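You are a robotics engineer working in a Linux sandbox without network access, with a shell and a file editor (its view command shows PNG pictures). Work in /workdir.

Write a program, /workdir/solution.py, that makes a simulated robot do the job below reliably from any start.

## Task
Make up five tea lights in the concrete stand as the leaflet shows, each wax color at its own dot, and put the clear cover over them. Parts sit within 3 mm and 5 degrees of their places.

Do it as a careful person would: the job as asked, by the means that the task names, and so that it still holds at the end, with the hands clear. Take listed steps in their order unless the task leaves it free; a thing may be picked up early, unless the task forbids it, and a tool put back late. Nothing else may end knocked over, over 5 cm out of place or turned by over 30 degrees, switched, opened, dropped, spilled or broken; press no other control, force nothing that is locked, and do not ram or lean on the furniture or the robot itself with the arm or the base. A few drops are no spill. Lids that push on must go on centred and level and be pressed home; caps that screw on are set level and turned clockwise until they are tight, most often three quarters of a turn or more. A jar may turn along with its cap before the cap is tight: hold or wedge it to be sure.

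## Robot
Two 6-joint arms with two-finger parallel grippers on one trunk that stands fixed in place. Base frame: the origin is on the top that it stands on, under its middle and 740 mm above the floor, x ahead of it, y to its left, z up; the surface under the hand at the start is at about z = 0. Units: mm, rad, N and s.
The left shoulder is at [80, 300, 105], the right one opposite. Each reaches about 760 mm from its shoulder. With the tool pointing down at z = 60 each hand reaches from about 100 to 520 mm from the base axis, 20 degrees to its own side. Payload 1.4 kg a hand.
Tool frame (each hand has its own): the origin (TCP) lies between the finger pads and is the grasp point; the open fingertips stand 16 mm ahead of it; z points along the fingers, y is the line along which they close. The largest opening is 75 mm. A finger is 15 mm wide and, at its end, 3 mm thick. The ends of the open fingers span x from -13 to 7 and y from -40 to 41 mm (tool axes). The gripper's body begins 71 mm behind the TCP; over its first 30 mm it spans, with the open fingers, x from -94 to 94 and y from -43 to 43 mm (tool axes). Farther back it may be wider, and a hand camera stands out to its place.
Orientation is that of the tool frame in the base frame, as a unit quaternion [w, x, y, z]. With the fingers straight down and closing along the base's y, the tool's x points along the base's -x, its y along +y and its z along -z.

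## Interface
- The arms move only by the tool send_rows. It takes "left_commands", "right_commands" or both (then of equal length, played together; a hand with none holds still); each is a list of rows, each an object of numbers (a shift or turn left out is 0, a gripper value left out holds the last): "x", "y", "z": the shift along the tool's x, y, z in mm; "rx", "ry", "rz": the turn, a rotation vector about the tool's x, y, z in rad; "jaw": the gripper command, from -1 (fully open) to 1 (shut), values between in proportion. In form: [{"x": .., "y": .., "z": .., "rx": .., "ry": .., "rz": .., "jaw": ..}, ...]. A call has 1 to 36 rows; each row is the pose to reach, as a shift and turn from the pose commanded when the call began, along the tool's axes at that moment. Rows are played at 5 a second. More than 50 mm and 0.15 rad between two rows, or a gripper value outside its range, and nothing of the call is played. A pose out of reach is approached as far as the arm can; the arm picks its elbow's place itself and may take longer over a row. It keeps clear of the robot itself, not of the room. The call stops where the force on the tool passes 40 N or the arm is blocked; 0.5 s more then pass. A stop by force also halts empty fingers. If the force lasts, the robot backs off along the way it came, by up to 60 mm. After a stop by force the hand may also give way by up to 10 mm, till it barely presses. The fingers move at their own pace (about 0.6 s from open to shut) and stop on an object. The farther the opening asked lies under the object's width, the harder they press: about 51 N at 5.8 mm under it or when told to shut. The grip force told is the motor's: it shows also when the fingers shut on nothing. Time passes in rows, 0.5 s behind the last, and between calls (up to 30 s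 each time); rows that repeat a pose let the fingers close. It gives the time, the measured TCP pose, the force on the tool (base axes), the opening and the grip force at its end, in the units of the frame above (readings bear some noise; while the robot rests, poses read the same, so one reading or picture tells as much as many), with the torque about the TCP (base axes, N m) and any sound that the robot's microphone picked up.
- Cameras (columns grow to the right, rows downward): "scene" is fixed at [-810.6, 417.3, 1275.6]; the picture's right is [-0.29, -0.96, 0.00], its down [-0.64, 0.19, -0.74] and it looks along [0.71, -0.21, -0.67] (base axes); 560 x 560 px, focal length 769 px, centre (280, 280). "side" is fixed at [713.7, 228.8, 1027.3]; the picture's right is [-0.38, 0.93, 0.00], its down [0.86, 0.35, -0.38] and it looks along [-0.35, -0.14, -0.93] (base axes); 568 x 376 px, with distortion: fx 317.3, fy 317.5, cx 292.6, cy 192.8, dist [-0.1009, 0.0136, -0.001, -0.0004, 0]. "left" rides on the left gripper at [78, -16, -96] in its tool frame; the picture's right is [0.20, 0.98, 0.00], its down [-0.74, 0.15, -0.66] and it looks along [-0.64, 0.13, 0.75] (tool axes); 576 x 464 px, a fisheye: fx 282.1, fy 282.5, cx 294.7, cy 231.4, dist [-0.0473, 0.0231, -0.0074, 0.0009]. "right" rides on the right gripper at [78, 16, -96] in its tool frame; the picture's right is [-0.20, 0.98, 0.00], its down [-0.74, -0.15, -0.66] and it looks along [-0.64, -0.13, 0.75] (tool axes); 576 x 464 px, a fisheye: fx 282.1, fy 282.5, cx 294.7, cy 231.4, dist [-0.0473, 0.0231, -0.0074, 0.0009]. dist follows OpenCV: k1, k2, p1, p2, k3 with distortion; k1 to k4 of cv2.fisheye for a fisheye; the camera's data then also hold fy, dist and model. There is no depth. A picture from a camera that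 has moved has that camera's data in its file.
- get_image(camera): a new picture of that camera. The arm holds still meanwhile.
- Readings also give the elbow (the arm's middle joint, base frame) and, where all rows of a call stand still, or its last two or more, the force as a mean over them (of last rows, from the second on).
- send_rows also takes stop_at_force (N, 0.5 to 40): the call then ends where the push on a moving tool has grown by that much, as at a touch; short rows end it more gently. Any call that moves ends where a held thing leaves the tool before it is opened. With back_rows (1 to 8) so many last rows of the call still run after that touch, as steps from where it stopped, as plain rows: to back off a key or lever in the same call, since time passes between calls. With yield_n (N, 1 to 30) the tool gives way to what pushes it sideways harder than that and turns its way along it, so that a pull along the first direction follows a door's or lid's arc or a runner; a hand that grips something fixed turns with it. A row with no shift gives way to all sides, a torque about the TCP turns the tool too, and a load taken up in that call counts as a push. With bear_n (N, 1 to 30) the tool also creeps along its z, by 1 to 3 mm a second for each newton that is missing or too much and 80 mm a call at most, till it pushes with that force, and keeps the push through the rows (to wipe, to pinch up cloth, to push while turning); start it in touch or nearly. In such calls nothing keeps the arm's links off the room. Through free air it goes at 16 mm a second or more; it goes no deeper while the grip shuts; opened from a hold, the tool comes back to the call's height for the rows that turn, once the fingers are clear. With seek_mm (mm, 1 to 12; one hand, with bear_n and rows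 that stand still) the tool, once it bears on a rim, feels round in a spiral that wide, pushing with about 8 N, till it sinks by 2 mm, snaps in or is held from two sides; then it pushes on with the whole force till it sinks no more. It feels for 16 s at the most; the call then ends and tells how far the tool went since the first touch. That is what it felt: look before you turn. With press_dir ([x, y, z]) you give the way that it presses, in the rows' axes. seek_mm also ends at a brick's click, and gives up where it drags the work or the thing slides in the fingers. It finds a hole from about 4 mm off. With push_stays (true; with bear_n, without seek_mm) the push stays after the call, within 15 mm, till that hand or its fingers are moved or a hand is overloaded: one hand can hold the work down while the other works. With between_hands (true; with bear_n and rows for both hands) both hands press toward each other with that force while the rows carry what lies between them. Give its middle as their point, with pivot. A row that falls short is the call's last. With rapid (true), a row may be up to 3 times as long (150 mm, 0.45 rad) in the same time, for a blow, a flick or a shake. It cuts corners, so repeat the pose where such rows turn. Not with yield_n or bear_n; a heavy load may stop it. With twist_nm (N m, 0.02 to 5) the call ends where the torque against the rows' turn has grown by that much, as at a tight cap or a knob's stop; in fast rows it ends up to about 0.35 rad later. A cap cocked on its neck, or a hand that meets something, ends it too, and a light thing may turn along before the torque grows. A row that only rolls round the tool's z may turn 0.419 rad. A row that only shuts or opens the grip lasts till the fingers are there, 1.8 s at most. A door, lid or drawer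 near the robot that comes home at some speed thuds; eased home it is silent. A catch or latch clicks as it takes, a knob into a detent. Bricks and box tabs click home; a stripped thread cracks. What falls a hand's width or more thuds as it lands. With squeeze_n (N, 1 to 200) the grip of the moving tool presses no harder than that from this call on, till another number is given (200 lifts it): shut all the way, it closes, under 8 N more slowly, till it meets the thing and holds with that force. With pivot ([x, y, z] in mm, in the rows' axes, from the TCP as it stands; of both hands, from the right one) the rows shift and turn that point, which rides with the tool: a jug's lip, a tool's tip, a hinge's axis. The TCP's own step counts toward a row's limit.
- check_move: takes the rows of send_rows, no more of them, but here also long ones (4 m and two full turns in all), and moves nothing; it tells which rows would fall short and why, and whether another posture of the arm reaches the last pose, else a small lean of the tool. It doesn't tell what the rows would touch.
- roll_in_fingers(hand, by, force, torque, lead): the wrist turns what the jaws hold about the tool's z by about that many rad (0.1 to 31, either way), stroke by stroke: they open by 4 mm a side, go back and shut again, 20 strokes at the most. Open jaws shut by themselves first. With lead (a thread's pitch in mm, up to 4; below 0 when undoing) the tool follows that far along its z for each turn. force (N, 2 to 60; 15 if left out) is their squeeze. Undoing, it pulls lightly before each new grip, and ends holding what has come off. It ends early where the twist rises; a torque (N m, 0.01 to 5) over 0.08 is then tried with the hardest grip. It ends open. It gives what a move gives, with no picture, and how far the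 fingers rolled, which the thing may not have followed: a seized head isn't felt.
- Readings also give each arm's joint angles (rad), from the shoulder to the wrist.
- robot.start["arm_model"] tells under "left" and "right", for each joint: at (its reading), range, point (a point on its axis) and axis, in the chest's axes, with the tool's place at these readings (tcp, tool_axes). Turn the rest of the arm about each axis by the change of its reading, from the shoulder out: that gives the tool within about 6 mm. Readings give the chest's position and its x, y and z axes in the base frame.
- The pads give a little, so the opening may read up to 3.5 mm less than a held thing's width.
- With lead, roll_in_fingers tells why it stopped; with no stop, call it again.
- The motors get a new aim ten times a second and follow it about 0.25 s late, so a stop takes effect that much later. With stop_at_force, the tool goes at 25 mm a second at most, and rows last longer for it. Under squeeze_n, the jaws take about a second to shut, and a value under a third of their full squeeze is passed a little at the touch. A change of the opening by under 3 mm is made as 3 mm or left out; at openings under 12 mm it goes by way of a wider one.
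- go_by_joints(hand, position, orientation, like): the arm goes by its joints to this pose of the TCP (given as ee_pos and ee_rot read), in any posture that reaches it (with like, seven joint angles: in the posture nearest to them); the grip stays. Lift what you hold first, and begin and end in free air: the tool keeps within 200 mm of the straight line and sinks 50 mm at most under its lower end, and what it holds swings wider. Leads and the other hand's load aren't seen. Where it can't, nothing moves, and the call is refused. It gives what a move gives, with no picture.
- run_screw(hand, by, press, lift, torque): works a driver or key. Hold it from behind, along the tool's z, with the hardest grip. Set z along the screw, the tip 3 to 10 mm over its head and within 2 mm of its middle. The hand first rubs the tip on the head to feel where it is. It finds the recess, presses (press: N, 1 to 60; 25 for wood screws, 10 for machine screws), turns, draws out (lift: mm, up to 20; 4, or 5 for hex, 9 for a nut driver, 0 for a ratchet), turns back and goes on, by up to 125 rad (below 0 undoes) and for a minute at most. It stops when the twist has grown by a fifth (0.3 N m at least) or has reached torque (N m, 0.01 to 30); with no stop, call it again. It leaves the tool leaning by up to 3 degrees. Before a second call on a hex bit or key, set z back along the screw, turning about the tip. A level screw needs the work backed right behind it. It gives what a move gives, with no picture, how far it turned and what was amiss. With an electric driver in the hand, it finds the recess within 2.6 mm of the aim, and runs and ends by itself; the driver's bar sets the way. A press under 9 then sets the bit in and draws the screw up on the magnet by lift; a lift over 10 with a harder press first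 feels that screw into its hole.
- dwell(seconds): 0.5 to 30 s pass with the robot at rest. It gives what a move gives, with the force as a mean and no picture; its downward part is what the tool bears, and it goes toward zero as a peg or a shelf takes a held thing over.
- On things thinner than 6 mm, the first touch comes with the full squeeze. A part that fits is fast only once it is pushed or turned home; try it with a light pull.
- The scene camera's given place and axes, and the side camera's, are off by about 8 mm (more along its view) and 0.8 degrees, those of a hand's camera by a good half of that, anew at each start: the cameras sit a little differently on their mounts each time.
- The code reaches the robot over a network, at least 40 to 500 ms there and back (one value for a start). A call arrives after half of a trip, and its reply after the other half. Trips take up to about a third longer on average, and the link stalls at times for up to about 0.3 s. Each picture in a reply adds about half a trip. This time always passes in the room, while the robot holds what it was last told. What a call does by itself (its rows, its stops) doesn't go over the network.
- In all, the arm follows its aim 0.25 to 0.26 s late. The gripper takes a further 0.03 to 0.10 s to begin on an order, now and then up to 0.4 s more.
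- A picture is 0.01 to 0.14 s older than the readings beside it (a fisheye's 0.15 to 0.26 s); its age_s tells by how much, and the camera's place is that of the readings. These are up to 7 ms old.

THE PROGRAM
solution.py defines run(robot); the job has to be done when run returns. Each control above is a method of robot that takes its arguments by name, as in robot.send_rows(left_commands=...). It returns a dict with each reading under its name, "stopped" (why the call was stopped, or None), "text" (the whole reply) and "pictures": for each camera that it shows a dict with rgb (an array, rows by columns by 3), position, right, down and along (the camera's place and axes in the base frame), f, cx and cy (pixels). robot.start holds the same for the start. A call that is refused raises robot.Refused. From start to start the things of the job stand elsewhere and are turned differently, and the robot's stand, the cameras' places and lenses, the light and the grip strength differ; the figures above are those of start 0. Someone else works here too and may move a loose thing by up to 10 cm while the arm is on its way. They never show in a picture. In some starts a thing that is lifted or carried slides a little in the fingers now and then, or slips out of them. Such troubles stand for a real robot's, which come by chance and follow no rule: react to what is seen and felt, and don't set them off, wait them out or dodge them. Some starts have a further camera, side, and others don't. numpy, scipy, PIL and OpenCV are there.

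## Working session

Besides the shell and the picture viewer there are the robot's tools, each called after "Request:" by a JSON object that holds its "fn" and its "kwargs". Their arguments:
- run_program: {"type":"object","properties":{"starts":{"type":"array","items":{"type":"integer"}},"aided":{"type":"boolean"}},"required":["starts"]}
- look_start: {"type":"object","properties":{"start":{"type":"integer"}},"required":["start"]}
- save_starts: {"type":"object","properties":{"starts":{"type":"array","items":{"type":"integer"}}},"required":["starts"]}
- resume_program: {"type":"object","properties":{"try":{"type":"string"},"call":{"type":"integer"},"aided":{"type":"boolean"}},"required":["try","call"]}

Start 0 reads:
clock: 0.0
left_ee_pos: [398.2, 296.6, 114.5]
left_ee_rot: [-0.01, -0.001, 1.0, -0.002]
left_wrist_force: [-1.0, 0.0, 0.3]
left_moment: [0.01, -0.02, -0.01]
left_opening: 75.0
left_gripper_force: 0.1
left_joint angles: [0.007, 0.45, 0.0, 1.316, 1.395, 1.567, 0.009]
left_elbow: [195.0, 299.1, 343.0]
right_ee_pos: [386.5, -220.8, 123.4]
right_ee_rot: [-0.014, -0.001, 1.0, -0.001]
right_wrist_force: [0.6, 0.2, 0.3]
right_moment: [-0.02, -0.01, -0.02]
right_opening: 75.0
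right_gripper_force: 0.0
right_joint angles: [0.209, 0.447, 0.0, 1.288, 1.435, 1.566, 0.208]
right_elbow: [190.8, -272.1, 343.2]
chest position: [0.0, -0.1, 105.1]
chest axes: [[1.0, 0.0, 0.0], [0.0, 1.0, 0.0], [0.0, 0.0, 1.0]]
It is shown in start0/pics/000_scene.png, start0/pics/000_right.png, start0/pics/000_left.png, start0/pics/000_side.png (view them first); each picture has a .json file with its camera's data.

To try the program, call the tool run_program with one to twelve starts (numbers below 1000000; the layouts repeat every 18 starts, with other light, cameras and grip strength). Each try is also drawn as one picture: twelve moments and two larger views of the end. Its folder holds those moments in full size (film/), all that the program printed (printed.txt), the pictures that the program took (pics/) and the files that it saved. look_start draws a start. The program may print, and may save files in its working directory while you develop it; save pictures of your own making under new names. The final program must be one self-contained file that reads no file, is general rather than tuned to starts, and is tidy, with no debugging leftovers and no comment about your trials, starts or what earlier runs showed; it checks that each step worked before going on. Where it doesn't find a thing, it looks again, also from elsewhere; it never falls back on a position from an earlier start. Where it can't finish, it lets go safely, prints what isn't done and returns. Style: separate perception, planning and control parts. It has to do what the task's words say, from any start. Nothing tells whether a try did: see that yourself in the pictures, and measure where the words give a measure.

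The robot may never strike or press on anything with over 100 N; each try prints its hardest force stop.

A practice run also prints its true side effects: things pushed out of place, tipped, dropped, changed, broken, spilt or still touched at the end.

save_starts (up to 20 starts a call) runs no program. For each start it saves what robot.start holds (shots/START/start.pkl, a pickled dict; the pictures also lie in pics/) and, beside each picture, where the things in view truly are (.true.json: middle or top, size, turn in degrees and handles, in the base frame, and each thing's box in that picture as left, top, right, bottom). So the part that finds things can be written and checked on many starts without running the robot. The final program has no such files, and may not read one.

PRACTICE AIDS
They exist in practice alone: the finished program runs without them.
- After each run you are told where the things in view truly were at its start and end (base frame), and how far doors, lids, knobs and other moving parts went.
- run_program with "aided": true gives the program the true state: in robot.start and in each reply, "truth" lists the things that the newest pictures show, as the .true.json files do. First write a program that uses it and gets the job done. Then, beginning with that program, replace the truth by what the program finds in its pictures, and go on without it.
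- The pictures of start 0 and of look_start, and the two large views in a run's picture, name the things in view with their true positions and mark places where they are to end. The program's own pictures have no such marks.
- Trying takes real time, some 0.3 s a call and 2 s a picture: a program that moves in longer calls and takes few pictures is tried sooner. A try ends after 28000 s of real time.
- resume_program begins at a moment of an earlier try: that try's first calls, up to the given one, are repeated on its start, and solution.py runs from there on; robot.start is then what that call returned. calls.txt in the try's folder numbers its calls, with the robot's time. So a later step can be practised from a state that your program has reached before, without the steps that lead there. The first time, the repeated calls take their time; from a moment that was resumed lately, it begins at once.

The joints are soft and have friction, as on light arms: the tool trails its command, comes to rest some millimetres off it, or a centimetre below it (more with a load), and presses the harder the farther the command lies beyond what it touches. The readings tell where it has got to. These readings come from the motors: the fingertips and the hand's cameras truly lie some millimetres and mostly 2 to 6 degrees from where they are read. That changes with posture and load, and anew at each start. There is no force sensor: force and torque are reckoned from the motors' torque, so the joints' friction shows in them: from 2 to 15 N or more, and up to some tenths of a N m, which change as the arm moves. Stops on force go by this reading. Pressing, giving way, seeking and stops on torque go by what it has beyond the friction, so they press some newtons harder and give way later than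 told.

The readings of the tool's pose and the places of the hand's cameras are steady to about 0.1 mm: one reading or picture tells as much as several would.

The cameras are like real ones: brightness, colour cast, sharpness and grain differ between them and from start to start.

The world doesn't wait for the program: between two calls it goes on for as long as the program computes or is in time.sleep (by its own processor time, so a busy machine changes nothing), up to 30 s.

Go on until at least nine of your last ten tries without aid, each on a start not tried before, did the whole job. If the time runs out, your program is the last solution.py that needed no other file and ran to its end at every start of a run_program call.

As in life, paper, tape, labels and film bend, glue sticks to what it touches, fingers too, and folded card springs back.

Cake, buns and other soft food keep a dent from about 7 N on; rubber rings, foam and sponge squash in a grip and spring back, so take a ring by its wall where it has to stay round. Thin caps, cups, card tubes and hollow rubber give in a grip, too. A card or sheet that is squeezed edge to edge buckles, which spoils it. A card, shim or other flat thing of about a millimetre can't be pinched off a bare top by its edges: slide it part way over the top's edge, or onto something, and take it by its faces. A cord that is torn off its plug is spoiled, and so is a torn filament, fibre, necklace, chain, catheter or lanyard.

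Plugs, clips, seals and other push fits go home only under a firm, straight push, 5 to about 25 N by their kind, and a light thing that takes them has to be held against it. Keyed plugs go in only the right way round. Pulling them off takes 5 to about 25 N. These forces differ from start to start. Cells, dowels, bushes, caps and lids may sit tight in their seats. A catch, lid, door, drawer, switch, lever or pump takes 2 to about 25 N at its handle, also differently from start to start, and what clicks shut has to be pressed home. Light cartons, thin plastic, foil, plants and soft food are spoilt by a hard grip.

```bash
cd /workdir; ls -laR . | head -60; cat start0/pics/*.json; nproc; free -g; python3 -c "import cv2, scipy, numpy; print(cv2.__version__, scipy.__version__, numpy.__version__)"; python3 --version
```

```text
.:
total 16
drwxr-xr-x  4 agent agent 4096 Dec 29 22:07 .
drwxr-xr-x 22 root  root  4096 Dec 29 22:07 ..
drwxr-xr-x  2 agent agent 4096 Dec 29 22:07 pics
drwxr-xr-x  3 agent agent 4096 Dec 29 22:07 start0

./pics:
total 8
drwxr-xr-x 2 agent agent 4096 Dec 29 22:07 .
drwxr-xr-x 4 agent agent 4096 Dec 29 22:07 ..

./start0:
total 12
drwxr-xr-x 3 agent agent 4096 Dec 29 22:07 .
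drwxr-xr-x 4 agent agent 4096 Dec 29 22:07 ..
drwxr-xr-x 2 agent agent 4096 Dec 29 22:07 pics

./start0/pics:
total 1480
drwxr-xr-x 2 agent agent   4096 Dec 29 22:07 .
drwxr-xr-x 3 agent agent   4096 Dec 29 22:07 ..
-rw-r--r-- 1 agent agent    272 Jan  1  1970 000_left.json
-rw-r--r-- 1 agent agent 374810 Jan  1  1970 000_left.png
-rw-r--r-- 1 agent agent    275 Jan  1  1970 000_right.json
-rw-r--r-- 1 agent agent 379393 Jan  1  1970 000_right.png
-rw-r--r-- 1 agent agent    196 Jan  1  1970 000_scene.json
-rw-r--r-- 1 agent agent 454687 Jan  1  1970 000_scene.png
-rw-r--r-- 1 agent agent    275 Jan  1  1970 000_side.json
-rw-r--r-- 1 agent agent 272411 Jan  1  1970 000_side.png
{"position": [321.5, 281.5, 212.2], "right": [-0.2029, 0.9791, 0.0009], "down": [0.7512, 0.1551, 0.6416], "along": [0.6281, 0.1308, -0.7671], "f": 282.1, "cx": 294.7, "cy": 231.4, "fy": 282.5, "dist": [-0.0473, 0.0231, -0.0074, 0.0009], "model": "fisheye", "age_s": 0.204}{"position": [311.7, -204.2, 221.2], "right": [0.2028, 0.9792, -0.0068], "down": [0.7567, -0.1523, 0.6359], "along": [0.6215, -0.1341, -0.7718], "f": 282.1, "cx": 294.7, "cy": 231.4, "fy": 282.5, "dist": [-0.0473, 0.0231, -0.0074, 0.0009], "model": "fisheye", "age_s": 0.173}{"position": [-810.6, 417.3, 1275.6], "right": [-0.2876, -0.9577, 0.0], "down": [-0.6399, 0.1922, -0.744], "along": [0.7126, -0.214, -0.6682], "f": 769.3, "cx": 280.0, "cy": 280.0, "age_s": 0.087}{"position": [713.7, 228.8, 1027.3], "right": [-0.3763, 0.9265, 0.0], "down": [0.8575, 0.3483, -0.3787], "along": [-0.3508, -0.1425, -0.9255], "f": 317.3, "cx": 292.6, "cy": 192.8, "fy": 317.5, "dist": [-0.1009, 0.0136, -0.001, -0.0004, 0], "model": "radial", "age_s": 0.105}2
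               total        used        free      shared  buff/cache   available
Mem:               3           0           3           0           0           3
Swap:              0           0           0
4.12.0 1.16.1 2.3.5
Python 3.13.15
```

View /workdir/start0/pics/000_scene.png

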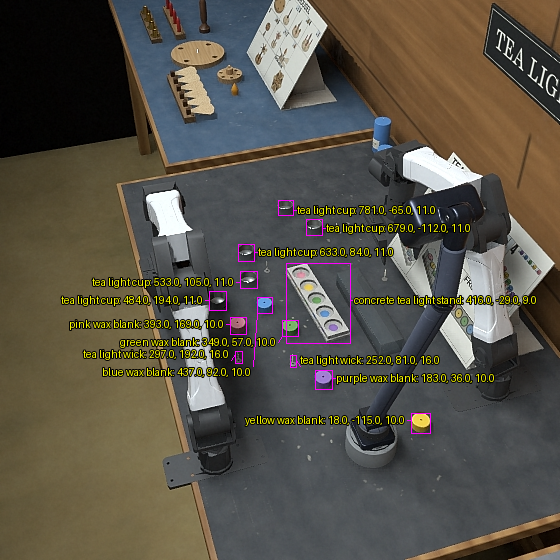

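View /workdir/start0/pics/000_right.png

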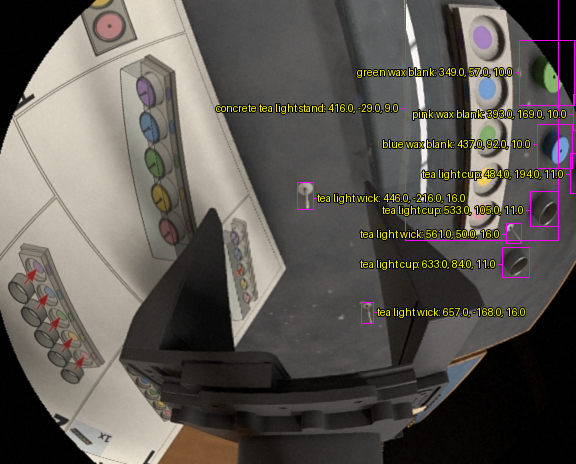

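View /workdir/start0/pics/000_left.png

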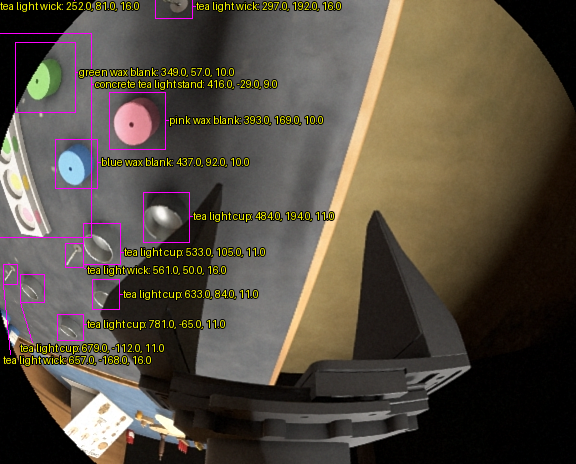

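View /workdir/start0/pics/000_side.png

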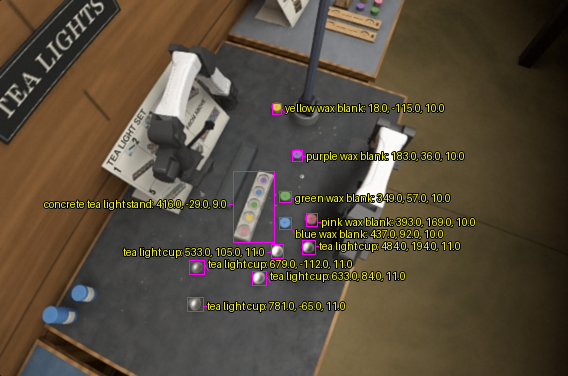

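Request:
{"fn": "save_starts", "kwargs": {"starts": [0,1,2,3,4,5,6,7,8,9,10,11,12,13,14,15,16,17]}}

```text
shots/0: start.pkl, pics/000_scene.true.json, pics/000_right.true.json, pics/000_left.true.json, pics/000_side.true.json
shots/1: start.pkl, pics/000_scene.true.json, pics/000_right.true.json, pics/000_left.true.json, pics/000_side.true.json
shots/2: start.pkl, pics/000_scene.true.json, pics/000_right.true.json, pics/000_left.true.json, pics/000_side.true.json
shots/3: start.pkl, pics/000_scene.true.json, pics/000_right.true.json, pics/000_left.true.json, pics/000_side.true.json
shots/4: start.pkl, pics/000_scene.true.json, pics/000_right.true.json, pics/000_left.true.json, pics/000_side.true.json
shots/5: start.pkl, pics/000_scene.true.json, pics/000_right.true.json, pics/000_left.true.json, pics/000_side.true.json
shots/6: start.pkl, pics/000_scene.true.json, pics/000_right.true.json, pics/000_left.true.json, pics/000_side.true.json
shots/7: start.pkl, pics/000_scene.true.json, pics/000_right.true.json, pics/000_left.true.json, pics/000_side.true.json
shots/8: start.pkl, pics/000_scene.true.json, pics/000_right.true.json, pics/000_left.true.json, pics/000_side.true.json
shots/9: start.pkl, pics/000_scene.true.json, pics/000_right.true.json, pics/000_left.true.json, pics/000_side.true.json
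shots/10: start.pkl, pics/000_scene.true.json, pics/000_right.true.json, pics/000_left.true.json, pics/000_side.true.json
shots/11: start.pkl, pics/000_scene.true.json, pics/000_right.true.json, pics/000_left.true.json, pics/000_side.true.json
shots/12: start.pkl, pics/000_scene.true.json, pics/000_right.true.json, pics/000_left.true.json, pics/000_side.true.json
shots/13: start.pkl, pics/000_scene.true.json, pics/000_right.true.json, pics/000_left.true.json, pics/000_side.true.json
shots/14: start.pkl, pics/000_scene.true.json, pics/000_right.true.json, pics/000_left.true.json, pics/000_side.true.json
shots/15: start.pkl, pics/000_scene.true.json, pics/000_right.true.json, pics/000_left.true.json, pics/000_side.true.json
shots/16: start.pkl, pics/000_scene.true.json, pics/000_right.true.json, pics/000_left.true.json, pics/000_side.true.json
shots/17: start.pkl, pics/000_scene.true.json, pics/000_right.true.json, pics/000_left.true.json, pics/000_side.true.json
```

```bash
cd /workdir; ls shots/0 shots/0/pics; for f in shots/0/pics/*.true.json; do echo $f; cat $f; echo; done; python3 -c "
import pickle
d=pickle.load(open('shots/0/start.pkl','rb'))
for k,v in d.items():
    if k=='pictures':
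        for c,p in v.items(): print(c,{a:(b.shape if a=='rgb' else b) for a,b in p.items()})
    else: print(k,':',v)
"
```

```text
shots/0:
pics
start.pkl

shots/0/pics:
000_left.json
000_left.png
000_left.true.json
000_right.json
000_right.png
000_right.true.json
000_scene.json
000_scene.png
000_scene.true.json
000_side.json
000_side.png
000_side.true.json
shots/0/pics/000_left.true.json
{"time_s": 0.0, "things": [{"name": "concrete tea light stand", "centre": [416.0, -29.0, 9.0], "size": [252.0, 58.0, 18.0], "yaw": -176.0, "tilt": 0, "foot_top_z": [0.0, 18.0], "box": [-14, 33, 91, 237]}, {"name": "tea light cup", "centre": [484.0, 194.0, 11.0], "size": [41.0, 41.0, 22.0], "yaw": 19.0, "tilt": 0, "foot_top_z": [0.0, 22.0], "box": [143, 192, 189, 242]}, {"name": "tea light cup", "centre": [533.0, 105.0, 11.0], "size": [41.0, 41.0, 22.0], "yaw": 51.0, "tilt": 0, "foot_top_z": [0.0, 22.0], "box": [83, 223, 120, 264]}, {"name": "tea light cup", "centre": [781.0, -65.0, 11.0], "size": [41.0, 41.0, 22.0], "yaw": 97.0, "tilt": 0, "foot_top_z": [0.0, 22.0], "box": [57, 314, 83, 340]}, {"name": "tea light cup", "centre": [633.0, 84.0, 11.0], "size": [41.0, 41.0, 22.0], "yaw": 179.0, "tilt": 0, "foot_top_z": [0.0, 22.0], "box": [92, 279, 119, 309]}, {"name": "tea light cup", "centre": [679.0, -112.0, 11.0], "size": [41.0, 41.0, 22.0], "yaw": 9.0, "tilt": 0, "foot_top_z": [0.0, 22.0], "box": [20, 274, 44, 302]}, {"name": "tea light wick", "centre": [657.0, -168.0, 16.0], "size": [14.0, 14.0, 31.0], "yaw": 82.0, "tilt": 0, "foot_top_z": [0.0, 31.0], "box": [3, 264, 17, 284]}, {"name": "tea light wick", "centre": [561.0, 50.0, 16.0], "size": [14.0, 14.0, 31.0], "yaw": -109.0, "tilt": 0, "foot_top_z": [0.0, 31.0], "box": [65, 243, 83, 267]}, {"name": "tea light wick", "centre": [446.0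, -216.0, 16.0], "size": [14.0, 14.0, 31.0], "yaw": 177.0, "tilt": 0, "foot_top_z": [0.0, 31.0]}, {"name": "tea light wick", "centre": [297.0, 192.0, 16.0], "size": [14.0, 14.0, 31.0], "yaw": -134.0, "tilt": 0, "foot_top_z": [0.0, 31.0], "box": [155, -9, 192, 18]}, {"name": "tea light wick", "centre": [252.0, 81.0, 16.0], "size": [14.0, 14.0, 31.0], "yaw": 179.0, "tilt": 0, "foot_top_z": [0.0, 31.0], "box": [70, -23, 79, -16]}, {"name": "pink wax blank", "centre": [393.0, 169.0, 10.0], "size": [36.0, 36.0, 20.0], "yaw": 161.0, "tilt": 0, "foot_top_z": [0.0, 20.0], "box": [109, 92, 165, 149]}, {"name": "yellow wax blank", "centre": [18.0, -115.0, 10.0], "size": [36.0, 36.0, 20.0], "yaw": -44.0, "tilt": 0, "foot_top_z": [0.0, 20.0]}, {"name": "green wax blank", "centre": [349.0, 57.0, 10.0], "size": [36.0, 36.0, 20.0], "yaw": -177.0, "tilt": 0, "foot_top_z": [0.0, 20.0], "box": [15, 42, 75, 112]}, {"name": "blue wax blank", "centre": [437.0, 92.0, 10.0], "size": [36.0, 36.0, 20.0], "yaw": 167.0, "tilt": 0, "foot_top_z": [0.0, 20.0], "box": [55, 139, 97, 188]}, {"name": "purple wax blank", "centre": [183.0, 36.0, 10.0], "size": [36.0, 36.0, 20.0], "yaw": 155.0, "tilt": 0, "foot_top_z": [0.0, 20.0]}]}
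shots/0/pics/000_right.true.json
{"time_s": 0.0, "things": [{"name": "concrete tea light stand", "centre": [416.0, -29.0, 9.0], "size": [252.0, 58.0, 18.0], "yaw": -176.0, "tilt": 0, "foot_top_z": [0.0, 18.0], "box": [405, -26, 558, 240]}, {"name": "tea light cup", "centre": [484.0, 194.0, 11.0], "size": [41.0, 41.0, 22.0], "yaw": 19.0, "tilt": 0, "foot_top_z": [0.0, 22.0], "box": [570, 153, 599, 193]}, {"name": "tea light cup", "centre": [533.0, 105.0, 11.0], "size": [41.0, 41.0, 22.0], "yaw": 51.0, "tilt": 0, "foot_top_z": [0.0, 22.0], "box": [530, 191, 558, 226]}, {"name": "tea light cup", "centre": [781.0, -65.0, 11.0], "size": [41.0, 41.0, 22.0], "yaw": 97.0, "tilt": 0, "foot_top_z": [0.0, 22.0]}, {"name": "tea light cup", "centre": [633.0, 84.0, 11.0], "size": [41.0, 41.0, 22.0], "yaw": 179.0, "tilt": 0, "foot_top_z": [0.0, 22.0], "box": [502, 247, 529, 277]}, {"name": "tea light cup", "centre": [679.0, -112.0, 11.0], "size": [41.0, 41.0, 22.0], "yaw": 9.0, "tilt": 0, "foot_top_z": [0.0, 22.0]}, {"name": "tea light wick", "centre": [657.0, -168.0, 16.0], "size": [14.0, 14.0, 31.0], "yaw": 82.0, "tilt": 0, "foot_top_z": [0.0, 31.0], "box": [361, 302, 373, 323]}, {"name": "tea light wick", "centre": [561.0, 50.0, 16.0], "size": [14.0, 14.0, 31.0], "yaw": -109.0, "tilt": 0, "foot_top_z": [0.0, 31.0], "box": [506, 223, 521, 243]}, {"name": "tea light wick", "centre": [446.0, -216.0, 16.0], "size": [14.0, 14.0, 31.0], "yaw": 177.0, "tilt": 0, "foot_top_z": [0.0, 31.0], "box": [297, 182, 313, 209]}, {"name": "tea light wick", "centre": [297.0, 192.0, 16.0], "size": [14.0, 14.0, 31.0], "yaw": -134.0, "tilt": 0, "foot_top_z": [0.0, 31.0]}, {"name": "tea light wick", "centre": [252.0, 81.0, 16.0], "size": [14.0, 14.0, 31.0], "yaw": 179.0, "tilt": 0, "foot_top_z": [0.0, 31.0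]}, {"name": "pink wax blank", "centre": [393.0, 169.0, 10.0], "size": [36.0, 36.0, 20.0], "yaw": 161.0, "tilt": 0, "foot_top_z": [0.0, 20.0], "box": [573, 94, 592, 130]}, {"name": "yellow wax blank", "centre": [18.0, -115.0, 10.0], "size": [36.0, 36.0, 20.0], "yaw": -44.0, "tilt": 0, "foot_top_z": [0.0, 20.0]}, {"name": "green wax blank", "centre": [349.0, 57.0, 10.0], "size": [36.0, 36.0, 20.0], "yaw": -177.0, "tilt": 0, "foot_top_z": [0.0, 20.0], "box": [519, 40, 574, 105]}, {"name": "blue wax blank", "centre": [437.0, 92.0, 10.0], "size": [36.0, 36.0, 20.0], "yaw": 167.0, "tilt": 0, "foot_top_z": [0.0, 20.0], "box": [537, 124, 572, 168]}, {"name": "purple wax blank", "centre": [183.0, 36.0, 10.0], "size": [36.0, 36.0, 20.0], "yaw": 155.0, "tilt": 0, "foot_top_z": [0.0, 20.0]}]}
shots/0/pics/000_scene.true.json
{"time_s": 0.0, "things": [{"name": "concrete tea light stand", "centre": [416.0, -29.0, 9.0], "size": [252.0, 58.0, 18.0], "yaw": -176.0, "tilt": 0, "foot_top_z": [0.0, 18.0], "box": [286, 263, 350, 343]}, {"name": "tea light cup", "centre": [484.0, 194.0, 11.0], "size": [41.0, 41.0, 22.0], "yaw": 19.0, "tilt": 0, "foot_top_z": [0.0, 22.0], "box": [209, 291, 226, 310]}, {"name": "tea light cup", "centre": [533.0, 105.0, 11.0], "size": [41.0, 41.0, 22.0], "yaw": 51.0, "tilt": 0, "foot_top_z": [0.0, 22.0], "box": [240, 271, 257, 288]}, {"name": "tea light cup", "centre": [781.0, -65.0, 11.0], "size": [41.0, 41.0, 22.0], "yaw": 97.0, "tilt": 0, "foot_top_z": [0.0, 22.0], "box": [278, 200, 293, 215]}, {"name": "tea light cup", "centre": [633.0, 84.0, 11.0], "size": [41.0, 41.0, 22.0], "yaw": 179.0, "tilt": 0, "foot_top_z": [0.0, 22.0], "box": [238, 244, 254, 261]}, {"name": "tea light cup", "centre": [679.0, -112.0, 11.0], "size": [41.0, 41.0, 22.0], "yaw": 9.0, "tilt":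 0, "foot_top_z": [0.0, 22.0], "box": [306, 219, 322, 235]}, {"name": "tea light wick", "centre": [657.0, -168.0, 16.0], "size": [14.0, 14.0, 31.0], "yaw": 82.0, "tilt": 0, "foot_top_z": [0.0, 31.0]}, {"name": "tea light wick", "centre": [561.0, 50.0, 16.0], "size": [14.0, 14.0, 31.0], "yaw": -109.0, "tilt": 0, "foot_top_z": [0.0, 31.0]}, {"name": "tea light wick", "centre": [446.0, -216.0, 16.0], "size": [14.0, 14.0, 31.0], "yaw": 177.0, "tilt": 0, "foot_top_z": [0.0, 31.0]}, {"name": "tea light wick", "centre": [297.0, 192.0, 16.0], "size": [14.0, 14.0, 31.0], "yaw": -134.0, "tilt": 0, "foot_top_z": [0.0, 31.0], "box": [235, 351, 242, 363]}, {"name": "tea light wick", "centre": [252.0, 81.0, 16.0], "size": [14.0, 14.0, 31.0], "yaw": 179.0, "tilt": 0, "foot_top_z": [0.0, 31.0], "box": [290, 355, 296, 367]}, {"name": "pink wax blank", "centre": [393.0, 169.0, 10.0], "size": [36.0, 36.0, 20.0], "yaw": 161.0, "tilt": 0, "foot_top_z": [0.0, 20.0], "box": [230, 317, 246, 334]}, {"name": "yellow wax blank", "centre": [18.0, -115.0, 10.0], "size": [36.0, 36.0, 20.0], "yaw": -44.0, "tilt": 0, "foot_top_z": [0.0, 20.0], "box": [411, 413, 430, 433]}, {"name": "green wax blank", "centre": [349.0, 57.0, 10.0], "size": [36.0, 36.0, 20.0], "yaw": -177.0, "tilt": 0, "foot_top_z": [0.0, 20.0], "box": [282, 320, 298, 336]}, {"name": "blue wax blank", "centre": [437.0, 92.0, 10.0], "size": [36.0, 36.0, 20.0], "yaw": 167.0, "tilt": 0, "foot_top_z": [0.0, 20.0], "box": [257, 297, 272, 313]}, {"name": "purple wax blank", "centre": [183.0, 36.0, 10.0], "size": [36.0, 36.0, 20.0], "yaw": 155.0, "tilt": 0, "foot_top_z": [0.0, 20.0], "box": [315, 370, 332, 389]}]}
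shots/0/pics/000_side.true.json
{"time_s": 0.0, "things": [{"name": "concrete tea light stand", "centre": [416.0, -29.0, 9.0], "size": [252.0, 58.0, 18.0], "yaw": -176.0, "tilt": 0, "foot_top_z": [0.0, 18.0], "box": [233, 171, 274, 242]}, {"name": "tea light cup", "centre": [484.0, 194.0, 11.0], "size": [41.0, 41.0, 22.0], "yaw": 19.0, "tilt": 0, "foot_top_z": [0.0, 22.0], "box": [302, 240, 315, 254]}, {"name": "tea light cup", "centre": [533.0, 105.0, 11.0], "size": [41.0, 41.0, 22.0], "yaw": 51.0, "tilt": 0, "foot_top_z": [0.0, 22.0], "box": [271, 244, 283, 258]}, {"name": "tea light cup", "centre": [781.0, -65.0, 11.0], "size": [41.0, 41.0, 22.0], "yaw": 97.0, "tilt": 0, "foot_top_z": [0.0, 22.0], "box": [187, 297, 203, 311]}, {"name": "tea light cup", "centre": [633.0, 84.0, 11.0], "size": [41.0, 41.0, 22.0], "yaw": 179.0, "tilt": 0, "foot_top_z": [0.0, 22.0], "box": [252, 271, 266, 285]}, {"name": "tea light cup", "centre": [679.0, -112.0, 11.0], "size": [41.0, 41.0, 22.0], "yaw": 9.0, "tilt": 0, "foot_top_z": [0.0, 22.0], "box": [189, 260, 204, 274]}, {"name": "tea light wick", "centre": [657.0, -168.0, 16.0], "size": [14.0, 14.0, 31.0], "yaw": 82.0, "tilt": 0, "foot_top_z": [0.0, 31.0]}, {"name": "tea light wick", "centre": [561.0, 50.0, 16.0], "size": [14.0, 14.0, 31.0], "yaw": -109.0, "tilt": 0, "foot_top_z": [0.0, 31.0]}, {"name": "tea light wick", "centre": [446.0, -216.0, 16.0], "size": [14.0, 14.0, 31.0], "yaw": 177.0, "tilt": 0, "foot_top_z": [0.0, 31.0]}, {"name": "tea light wick", "centre": [297.0, 192.0, 16.0], "size": [14.0, 14.0, 31.0], "yaw": -134.0, "tilt": 0, "foot_top_z": [0.0, 31.0]}, {"name": "tea light wick", "centre": [252.0, 81.0, 16.0], "size": [14.0, 14.0, 31.0], "yaw": 179.0, "tilt": 0, "foot_top_z": [0.0, 31.0]}, {"name": "pink wax blank",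 "centre": [393.0, 169.0, 10.0], "size": [36.0, 36.0, 20.0], "yaw": 161.0, "tilt": 0, "foot_top_z": [0.0, 20.0], "box": [306, 213, 317, 226]}, {"name": "yellow wax blank", "centre": [18.0, -115.0, 10.0], "size": [36.0, 36.0, 20.0], "yaw": -44.0, "tilt": 0, "foot_top_z": [0.0, 20.0], "box": [272, 103, 281, 114]}, {"name": "green wax blank", "centre": [349.0, 57.0, 10.0], "size": [36.0, 36.0, 20.0], "yaw": -177.0, "tilt": 0, "foot_top_z": [0.0, 20.0], "box": [279, 191, 291, 202]}, {"name": "blue wax blank", "centre": [437.0, 92.0, 10.0], "size": [36.0, 36.0, 20.0], "yaw": 167.0, "tilt": 0, "foot_top_z": [0.0, 20.0], "box": [279, 217, 291, 229]}, {"name": "purple wax blank", "centre": [183.0, 36.0, 10.0], "size": [36.0, 36.0, 20.0], "yaw": 155.0, "tilt": 0, "foot_top_z": [0.0, 20.0], "box": [292, 150, 302, 161]}]}
stopped : None
text : clock: 0.0
left_ee_pos: [398.2, 296.6, 114.5]
left_ee_rot: [-0.01, -0.001, 1.0, -0.002]
left_wrist_force: [-1.0, 0.0, 0.3]
left_moment: [0.01, -0.02, -0.01]
left_opening: 75.0
left_gripper_force: 0.1
left_joint angles: [0.007, 0.45, 0.0, 1.316, 1.395, 1.567, 0.009]
left_elbow: [195.0, 299.1, 343.0]
right_ee_pos: [386.5, -220.8, 123.4]
right_ee_rot: [-0.014, -0.001, 1.0, -0.001]
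right_wrist_force: [0.6, 0.2, 0.3]
right_moment: [-0.02, -0.01, -0.02]
right_opening: 75.0
right_gripper_force: 0.0
right_joint angles: [0.209, 0.447, 0.0, 1.288, 1.435, 1.566, 0.208]
right_elbow: [190.8, -272.1, 343.2]
chest position: [0.0, -0.1, 105.1]
chest axes: [[1.0, 0.0, 0.0], [0.0, 1.0, 0.0], [0.0, 0.0, 1.0]]
clock : 0.0
left_ee_pos : [398.2, 296.6, 114.5]
left_ee_rot : [-0.01, -0.001, 1.0, -0.002]
left_wrist_force : [-1.0, 0.0, 0.3]
left_moment : [0.01, -0.02, -0.01]
left_opening : 75.0
left_gripper_force : 0.1
left_joint angles : [0.007, 0.45, 0.0, 1.316, 1.395, 1.567, 0.009]
left_elbow : [195.0, 299.1, 343.0]
right_ee_pos : [386.5, -220.8, 123.4]
right_ee_rot : [-0.014, -0.001, 1.0, -0.001]
right_wrist_force : [0.6, 0.2, 0.3]
right_moment : [-0.02, -0.01, -0.02]
right_opening : 75.0
right_gripper_force : 0.0
right_joint angles : [0.209, 0.447, 0.0, 1.288, 1.435, 1.566, 0.208]
right_elbow : [190.8, -272.1, 343.2]
chest position : [0.0, -0.1, 105.1]
chest axes : [[1.0, 0.0, 0.0], [0.0, 1.0, 0.0], [0.0, 0.0, 1.0]]
scene {'position': array([-810.6,  417.3, 1275.6]), 'right': array([-0.2876, -0.9577,  0.    ]), 'down': array([-0.6399,  0.1922, -0.744 ]), 'along': array([ 0.7126, -0.214 , -0.6682]), 'f': 769.3, 'cx': 280.0, 'cy': 280.0, 'age_s': 0.087, 'rgb': (560, 560, 3)}
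right {'position': array([ 311.7, -204.2,  221.2]), 'right': array([ 0.2028,  0.9792, -0.0068]), 'down': array([ 0.7567, -0.1523,  0.6359]), 'along': array([ 0.6215, -0.1341, -0.7718]), 'f': 282.1, 'cx': 294.7, 'cy': 231.4, 'fy': 282.5, 'dist': array([-0.0473,  0.0231, -0.0074,  0.0009]), 'model': 'fisheye', 'age_s': 0.173, 'rgb': (464, 576, 3)}
left {'position': array([321.5, 281.5, 212.2]), 'right': array([-2.029e-01,  9.791e-01,  9.000e-04]), 'down': array([0.7512, 0.1551, 0.6416]), 'along': array([ 0.6281,  0.1308, -0.7671]), 'f': 282.1, 'cx': 294.7, 'cy': 231.4, 'fy': 282.5, 'dist': array([-0.0473,  0.0231, -0.0074,  0.0009]), 'model': 'fisheye', 'age_s': 0.204, 'rgb': (464, 576, 3)}
side {'position': array([ 713.7,  228.8, 1027.3]), 'right': array([-0.3763,  0.9265,  0.    ]), 'down': array([ 0.8575,  0.3483, -0.3787]), 'along': array([-0.3508, -0.1425, -0.9255]), 'f': 317.3, 'cx': 292.6, 'cy': 192.8, 'fy': 317.5, 'dist': array([-0.1009,  0.0136, -0.001 , -0.0004,  0.    ]), 'model': 'radial', 'age_s': 0.105, 'rgb': (376, 568, 3)}
arm_model : {'left': {'at': [0.00663, 0.45082, 0.0, 1.31563, 1.39469, 1.56678, 0.00785], 'range': [[-2.58309, 3.01942], [-1.53589, 2.05949], [0.0, 0.0], [0.03491, 3.05433], [-1.53589, 1.53589], [0.03491, 3.10669], [-2.05949, 2.05949]], 'point': [[60.0, 300.0, -40.9], [80.0, 299.8, 0.0], [80.0, 299.8, 0.0], [195.0, 299.1, 237.7], [447.0, 297.4, 248.9], [485.1, 297.2, 174.1], [444.9, 297.3, 139.6]], 'axis': [[0.0, 0.0, -1.0], [0.0067, 1.0, 0.0], [0.0, 0.0, 0.0], [0.0067, 1.0, 0.0], [0.0067, 1.0, 0.0], [0.9998, -0.0067, -0.0194], [0.0195, 0.0039, 0.9998]], 'slides': [False, False, False, False, False, False, False], 'tcp': [398.3, 296.7, 9.5], 'tool_axes': [[-0.9998, -0.0012, 0.0195], [-0.0013, 1.0, -0.0039], [-0.0195, -0.0039, -0.9998]]}, 'right':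 {'at': [0.20892, 0.44663, 0.0, 1.28805, 1.43431, 1.56643, 0.20769], 'range': [[-2.58309, 3.01942], [-1.53589, 2.05949], [0.0, 0.0], [0.03491, 3.05433], [-1.53589, 1.53589], [0.03491, 3.10669], [-2.05949, 2.05949]], 'point': [[60.0, -300.0, -40.9], [79.6, -295.8, 0.0], [79.6, -295.8, 0.0], [191.1, -272.2, 238.1], [437.2, -220.0, 257.3], [473.8, -212.2, 182.3], [434.2, -220.5, 148.1]], 'axis': [[0.0, 0.0, 1.0], [-0.2075, 0.9782, 0.0], [0.0, 0.0, 0.0], [-0.2075, 0.9782, 0.0], [-0.2075, 0.9782, 0.0], [-0.9779, -0.2074, 0.0276], [-0.0279, -0.0014, -0.9996]], 'slides': [False, False, False, False, False, False, False], 'tcp': [386.5, -220.7, 18.3], 'tool_axes': [[-0.9996, -0.0012, 0.0279], [-0.0012, 1.0, -0.0014], [-0.0279, -0.0014, -0.9996]]}}
```

```bash
cd /workdir; mkdir -p tmp; cat > mont.py <<'E'
import sys, cv2, numpy as np
def mont(files, out, cols=3, scale=1.0):
    ims=[cv2.imread(f) for f in files]
    ims=[cv2.resize(i,None,fx=scale,fy=scale,interpolation=cv2.INTER_CUBIC) for i in ims if i is not None]
    h=max(i.shape[0] for i in ims); w=max(i.shape[1] for i in ims)
    rows=(len(ims)+cols-1)//cols
    M=np.zeros((rows*h,cols*w,3),np.uint8)
    for k,i in enumerate(ims):
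        r,c=divmod(k,cols); M[r*h:r*h+i.shape[0],c*w:c*w+i.shape[1]]=i
    cv2.imwrite(out,M)
if __name__=='__main__':
    mont(sys.argv[4:],sys.argv[1],int(sys.argv[2]),float(sys.argv[3]))
E
python3 mont.py tmp/a.png 3 1 shots/{0,1,2,3,4,5,6,7,8}/pics/000_scene.png; python3 mont.py tmp/b.png 3 1 shots/{9,10,11,12,13,14,15,16,17}/pics/000_scene.png;  python3 mont.py tmp/c.png 2 1.6 shots/0/pics/000_{scene,side,left,right}.png
```

```text
(no output)
```

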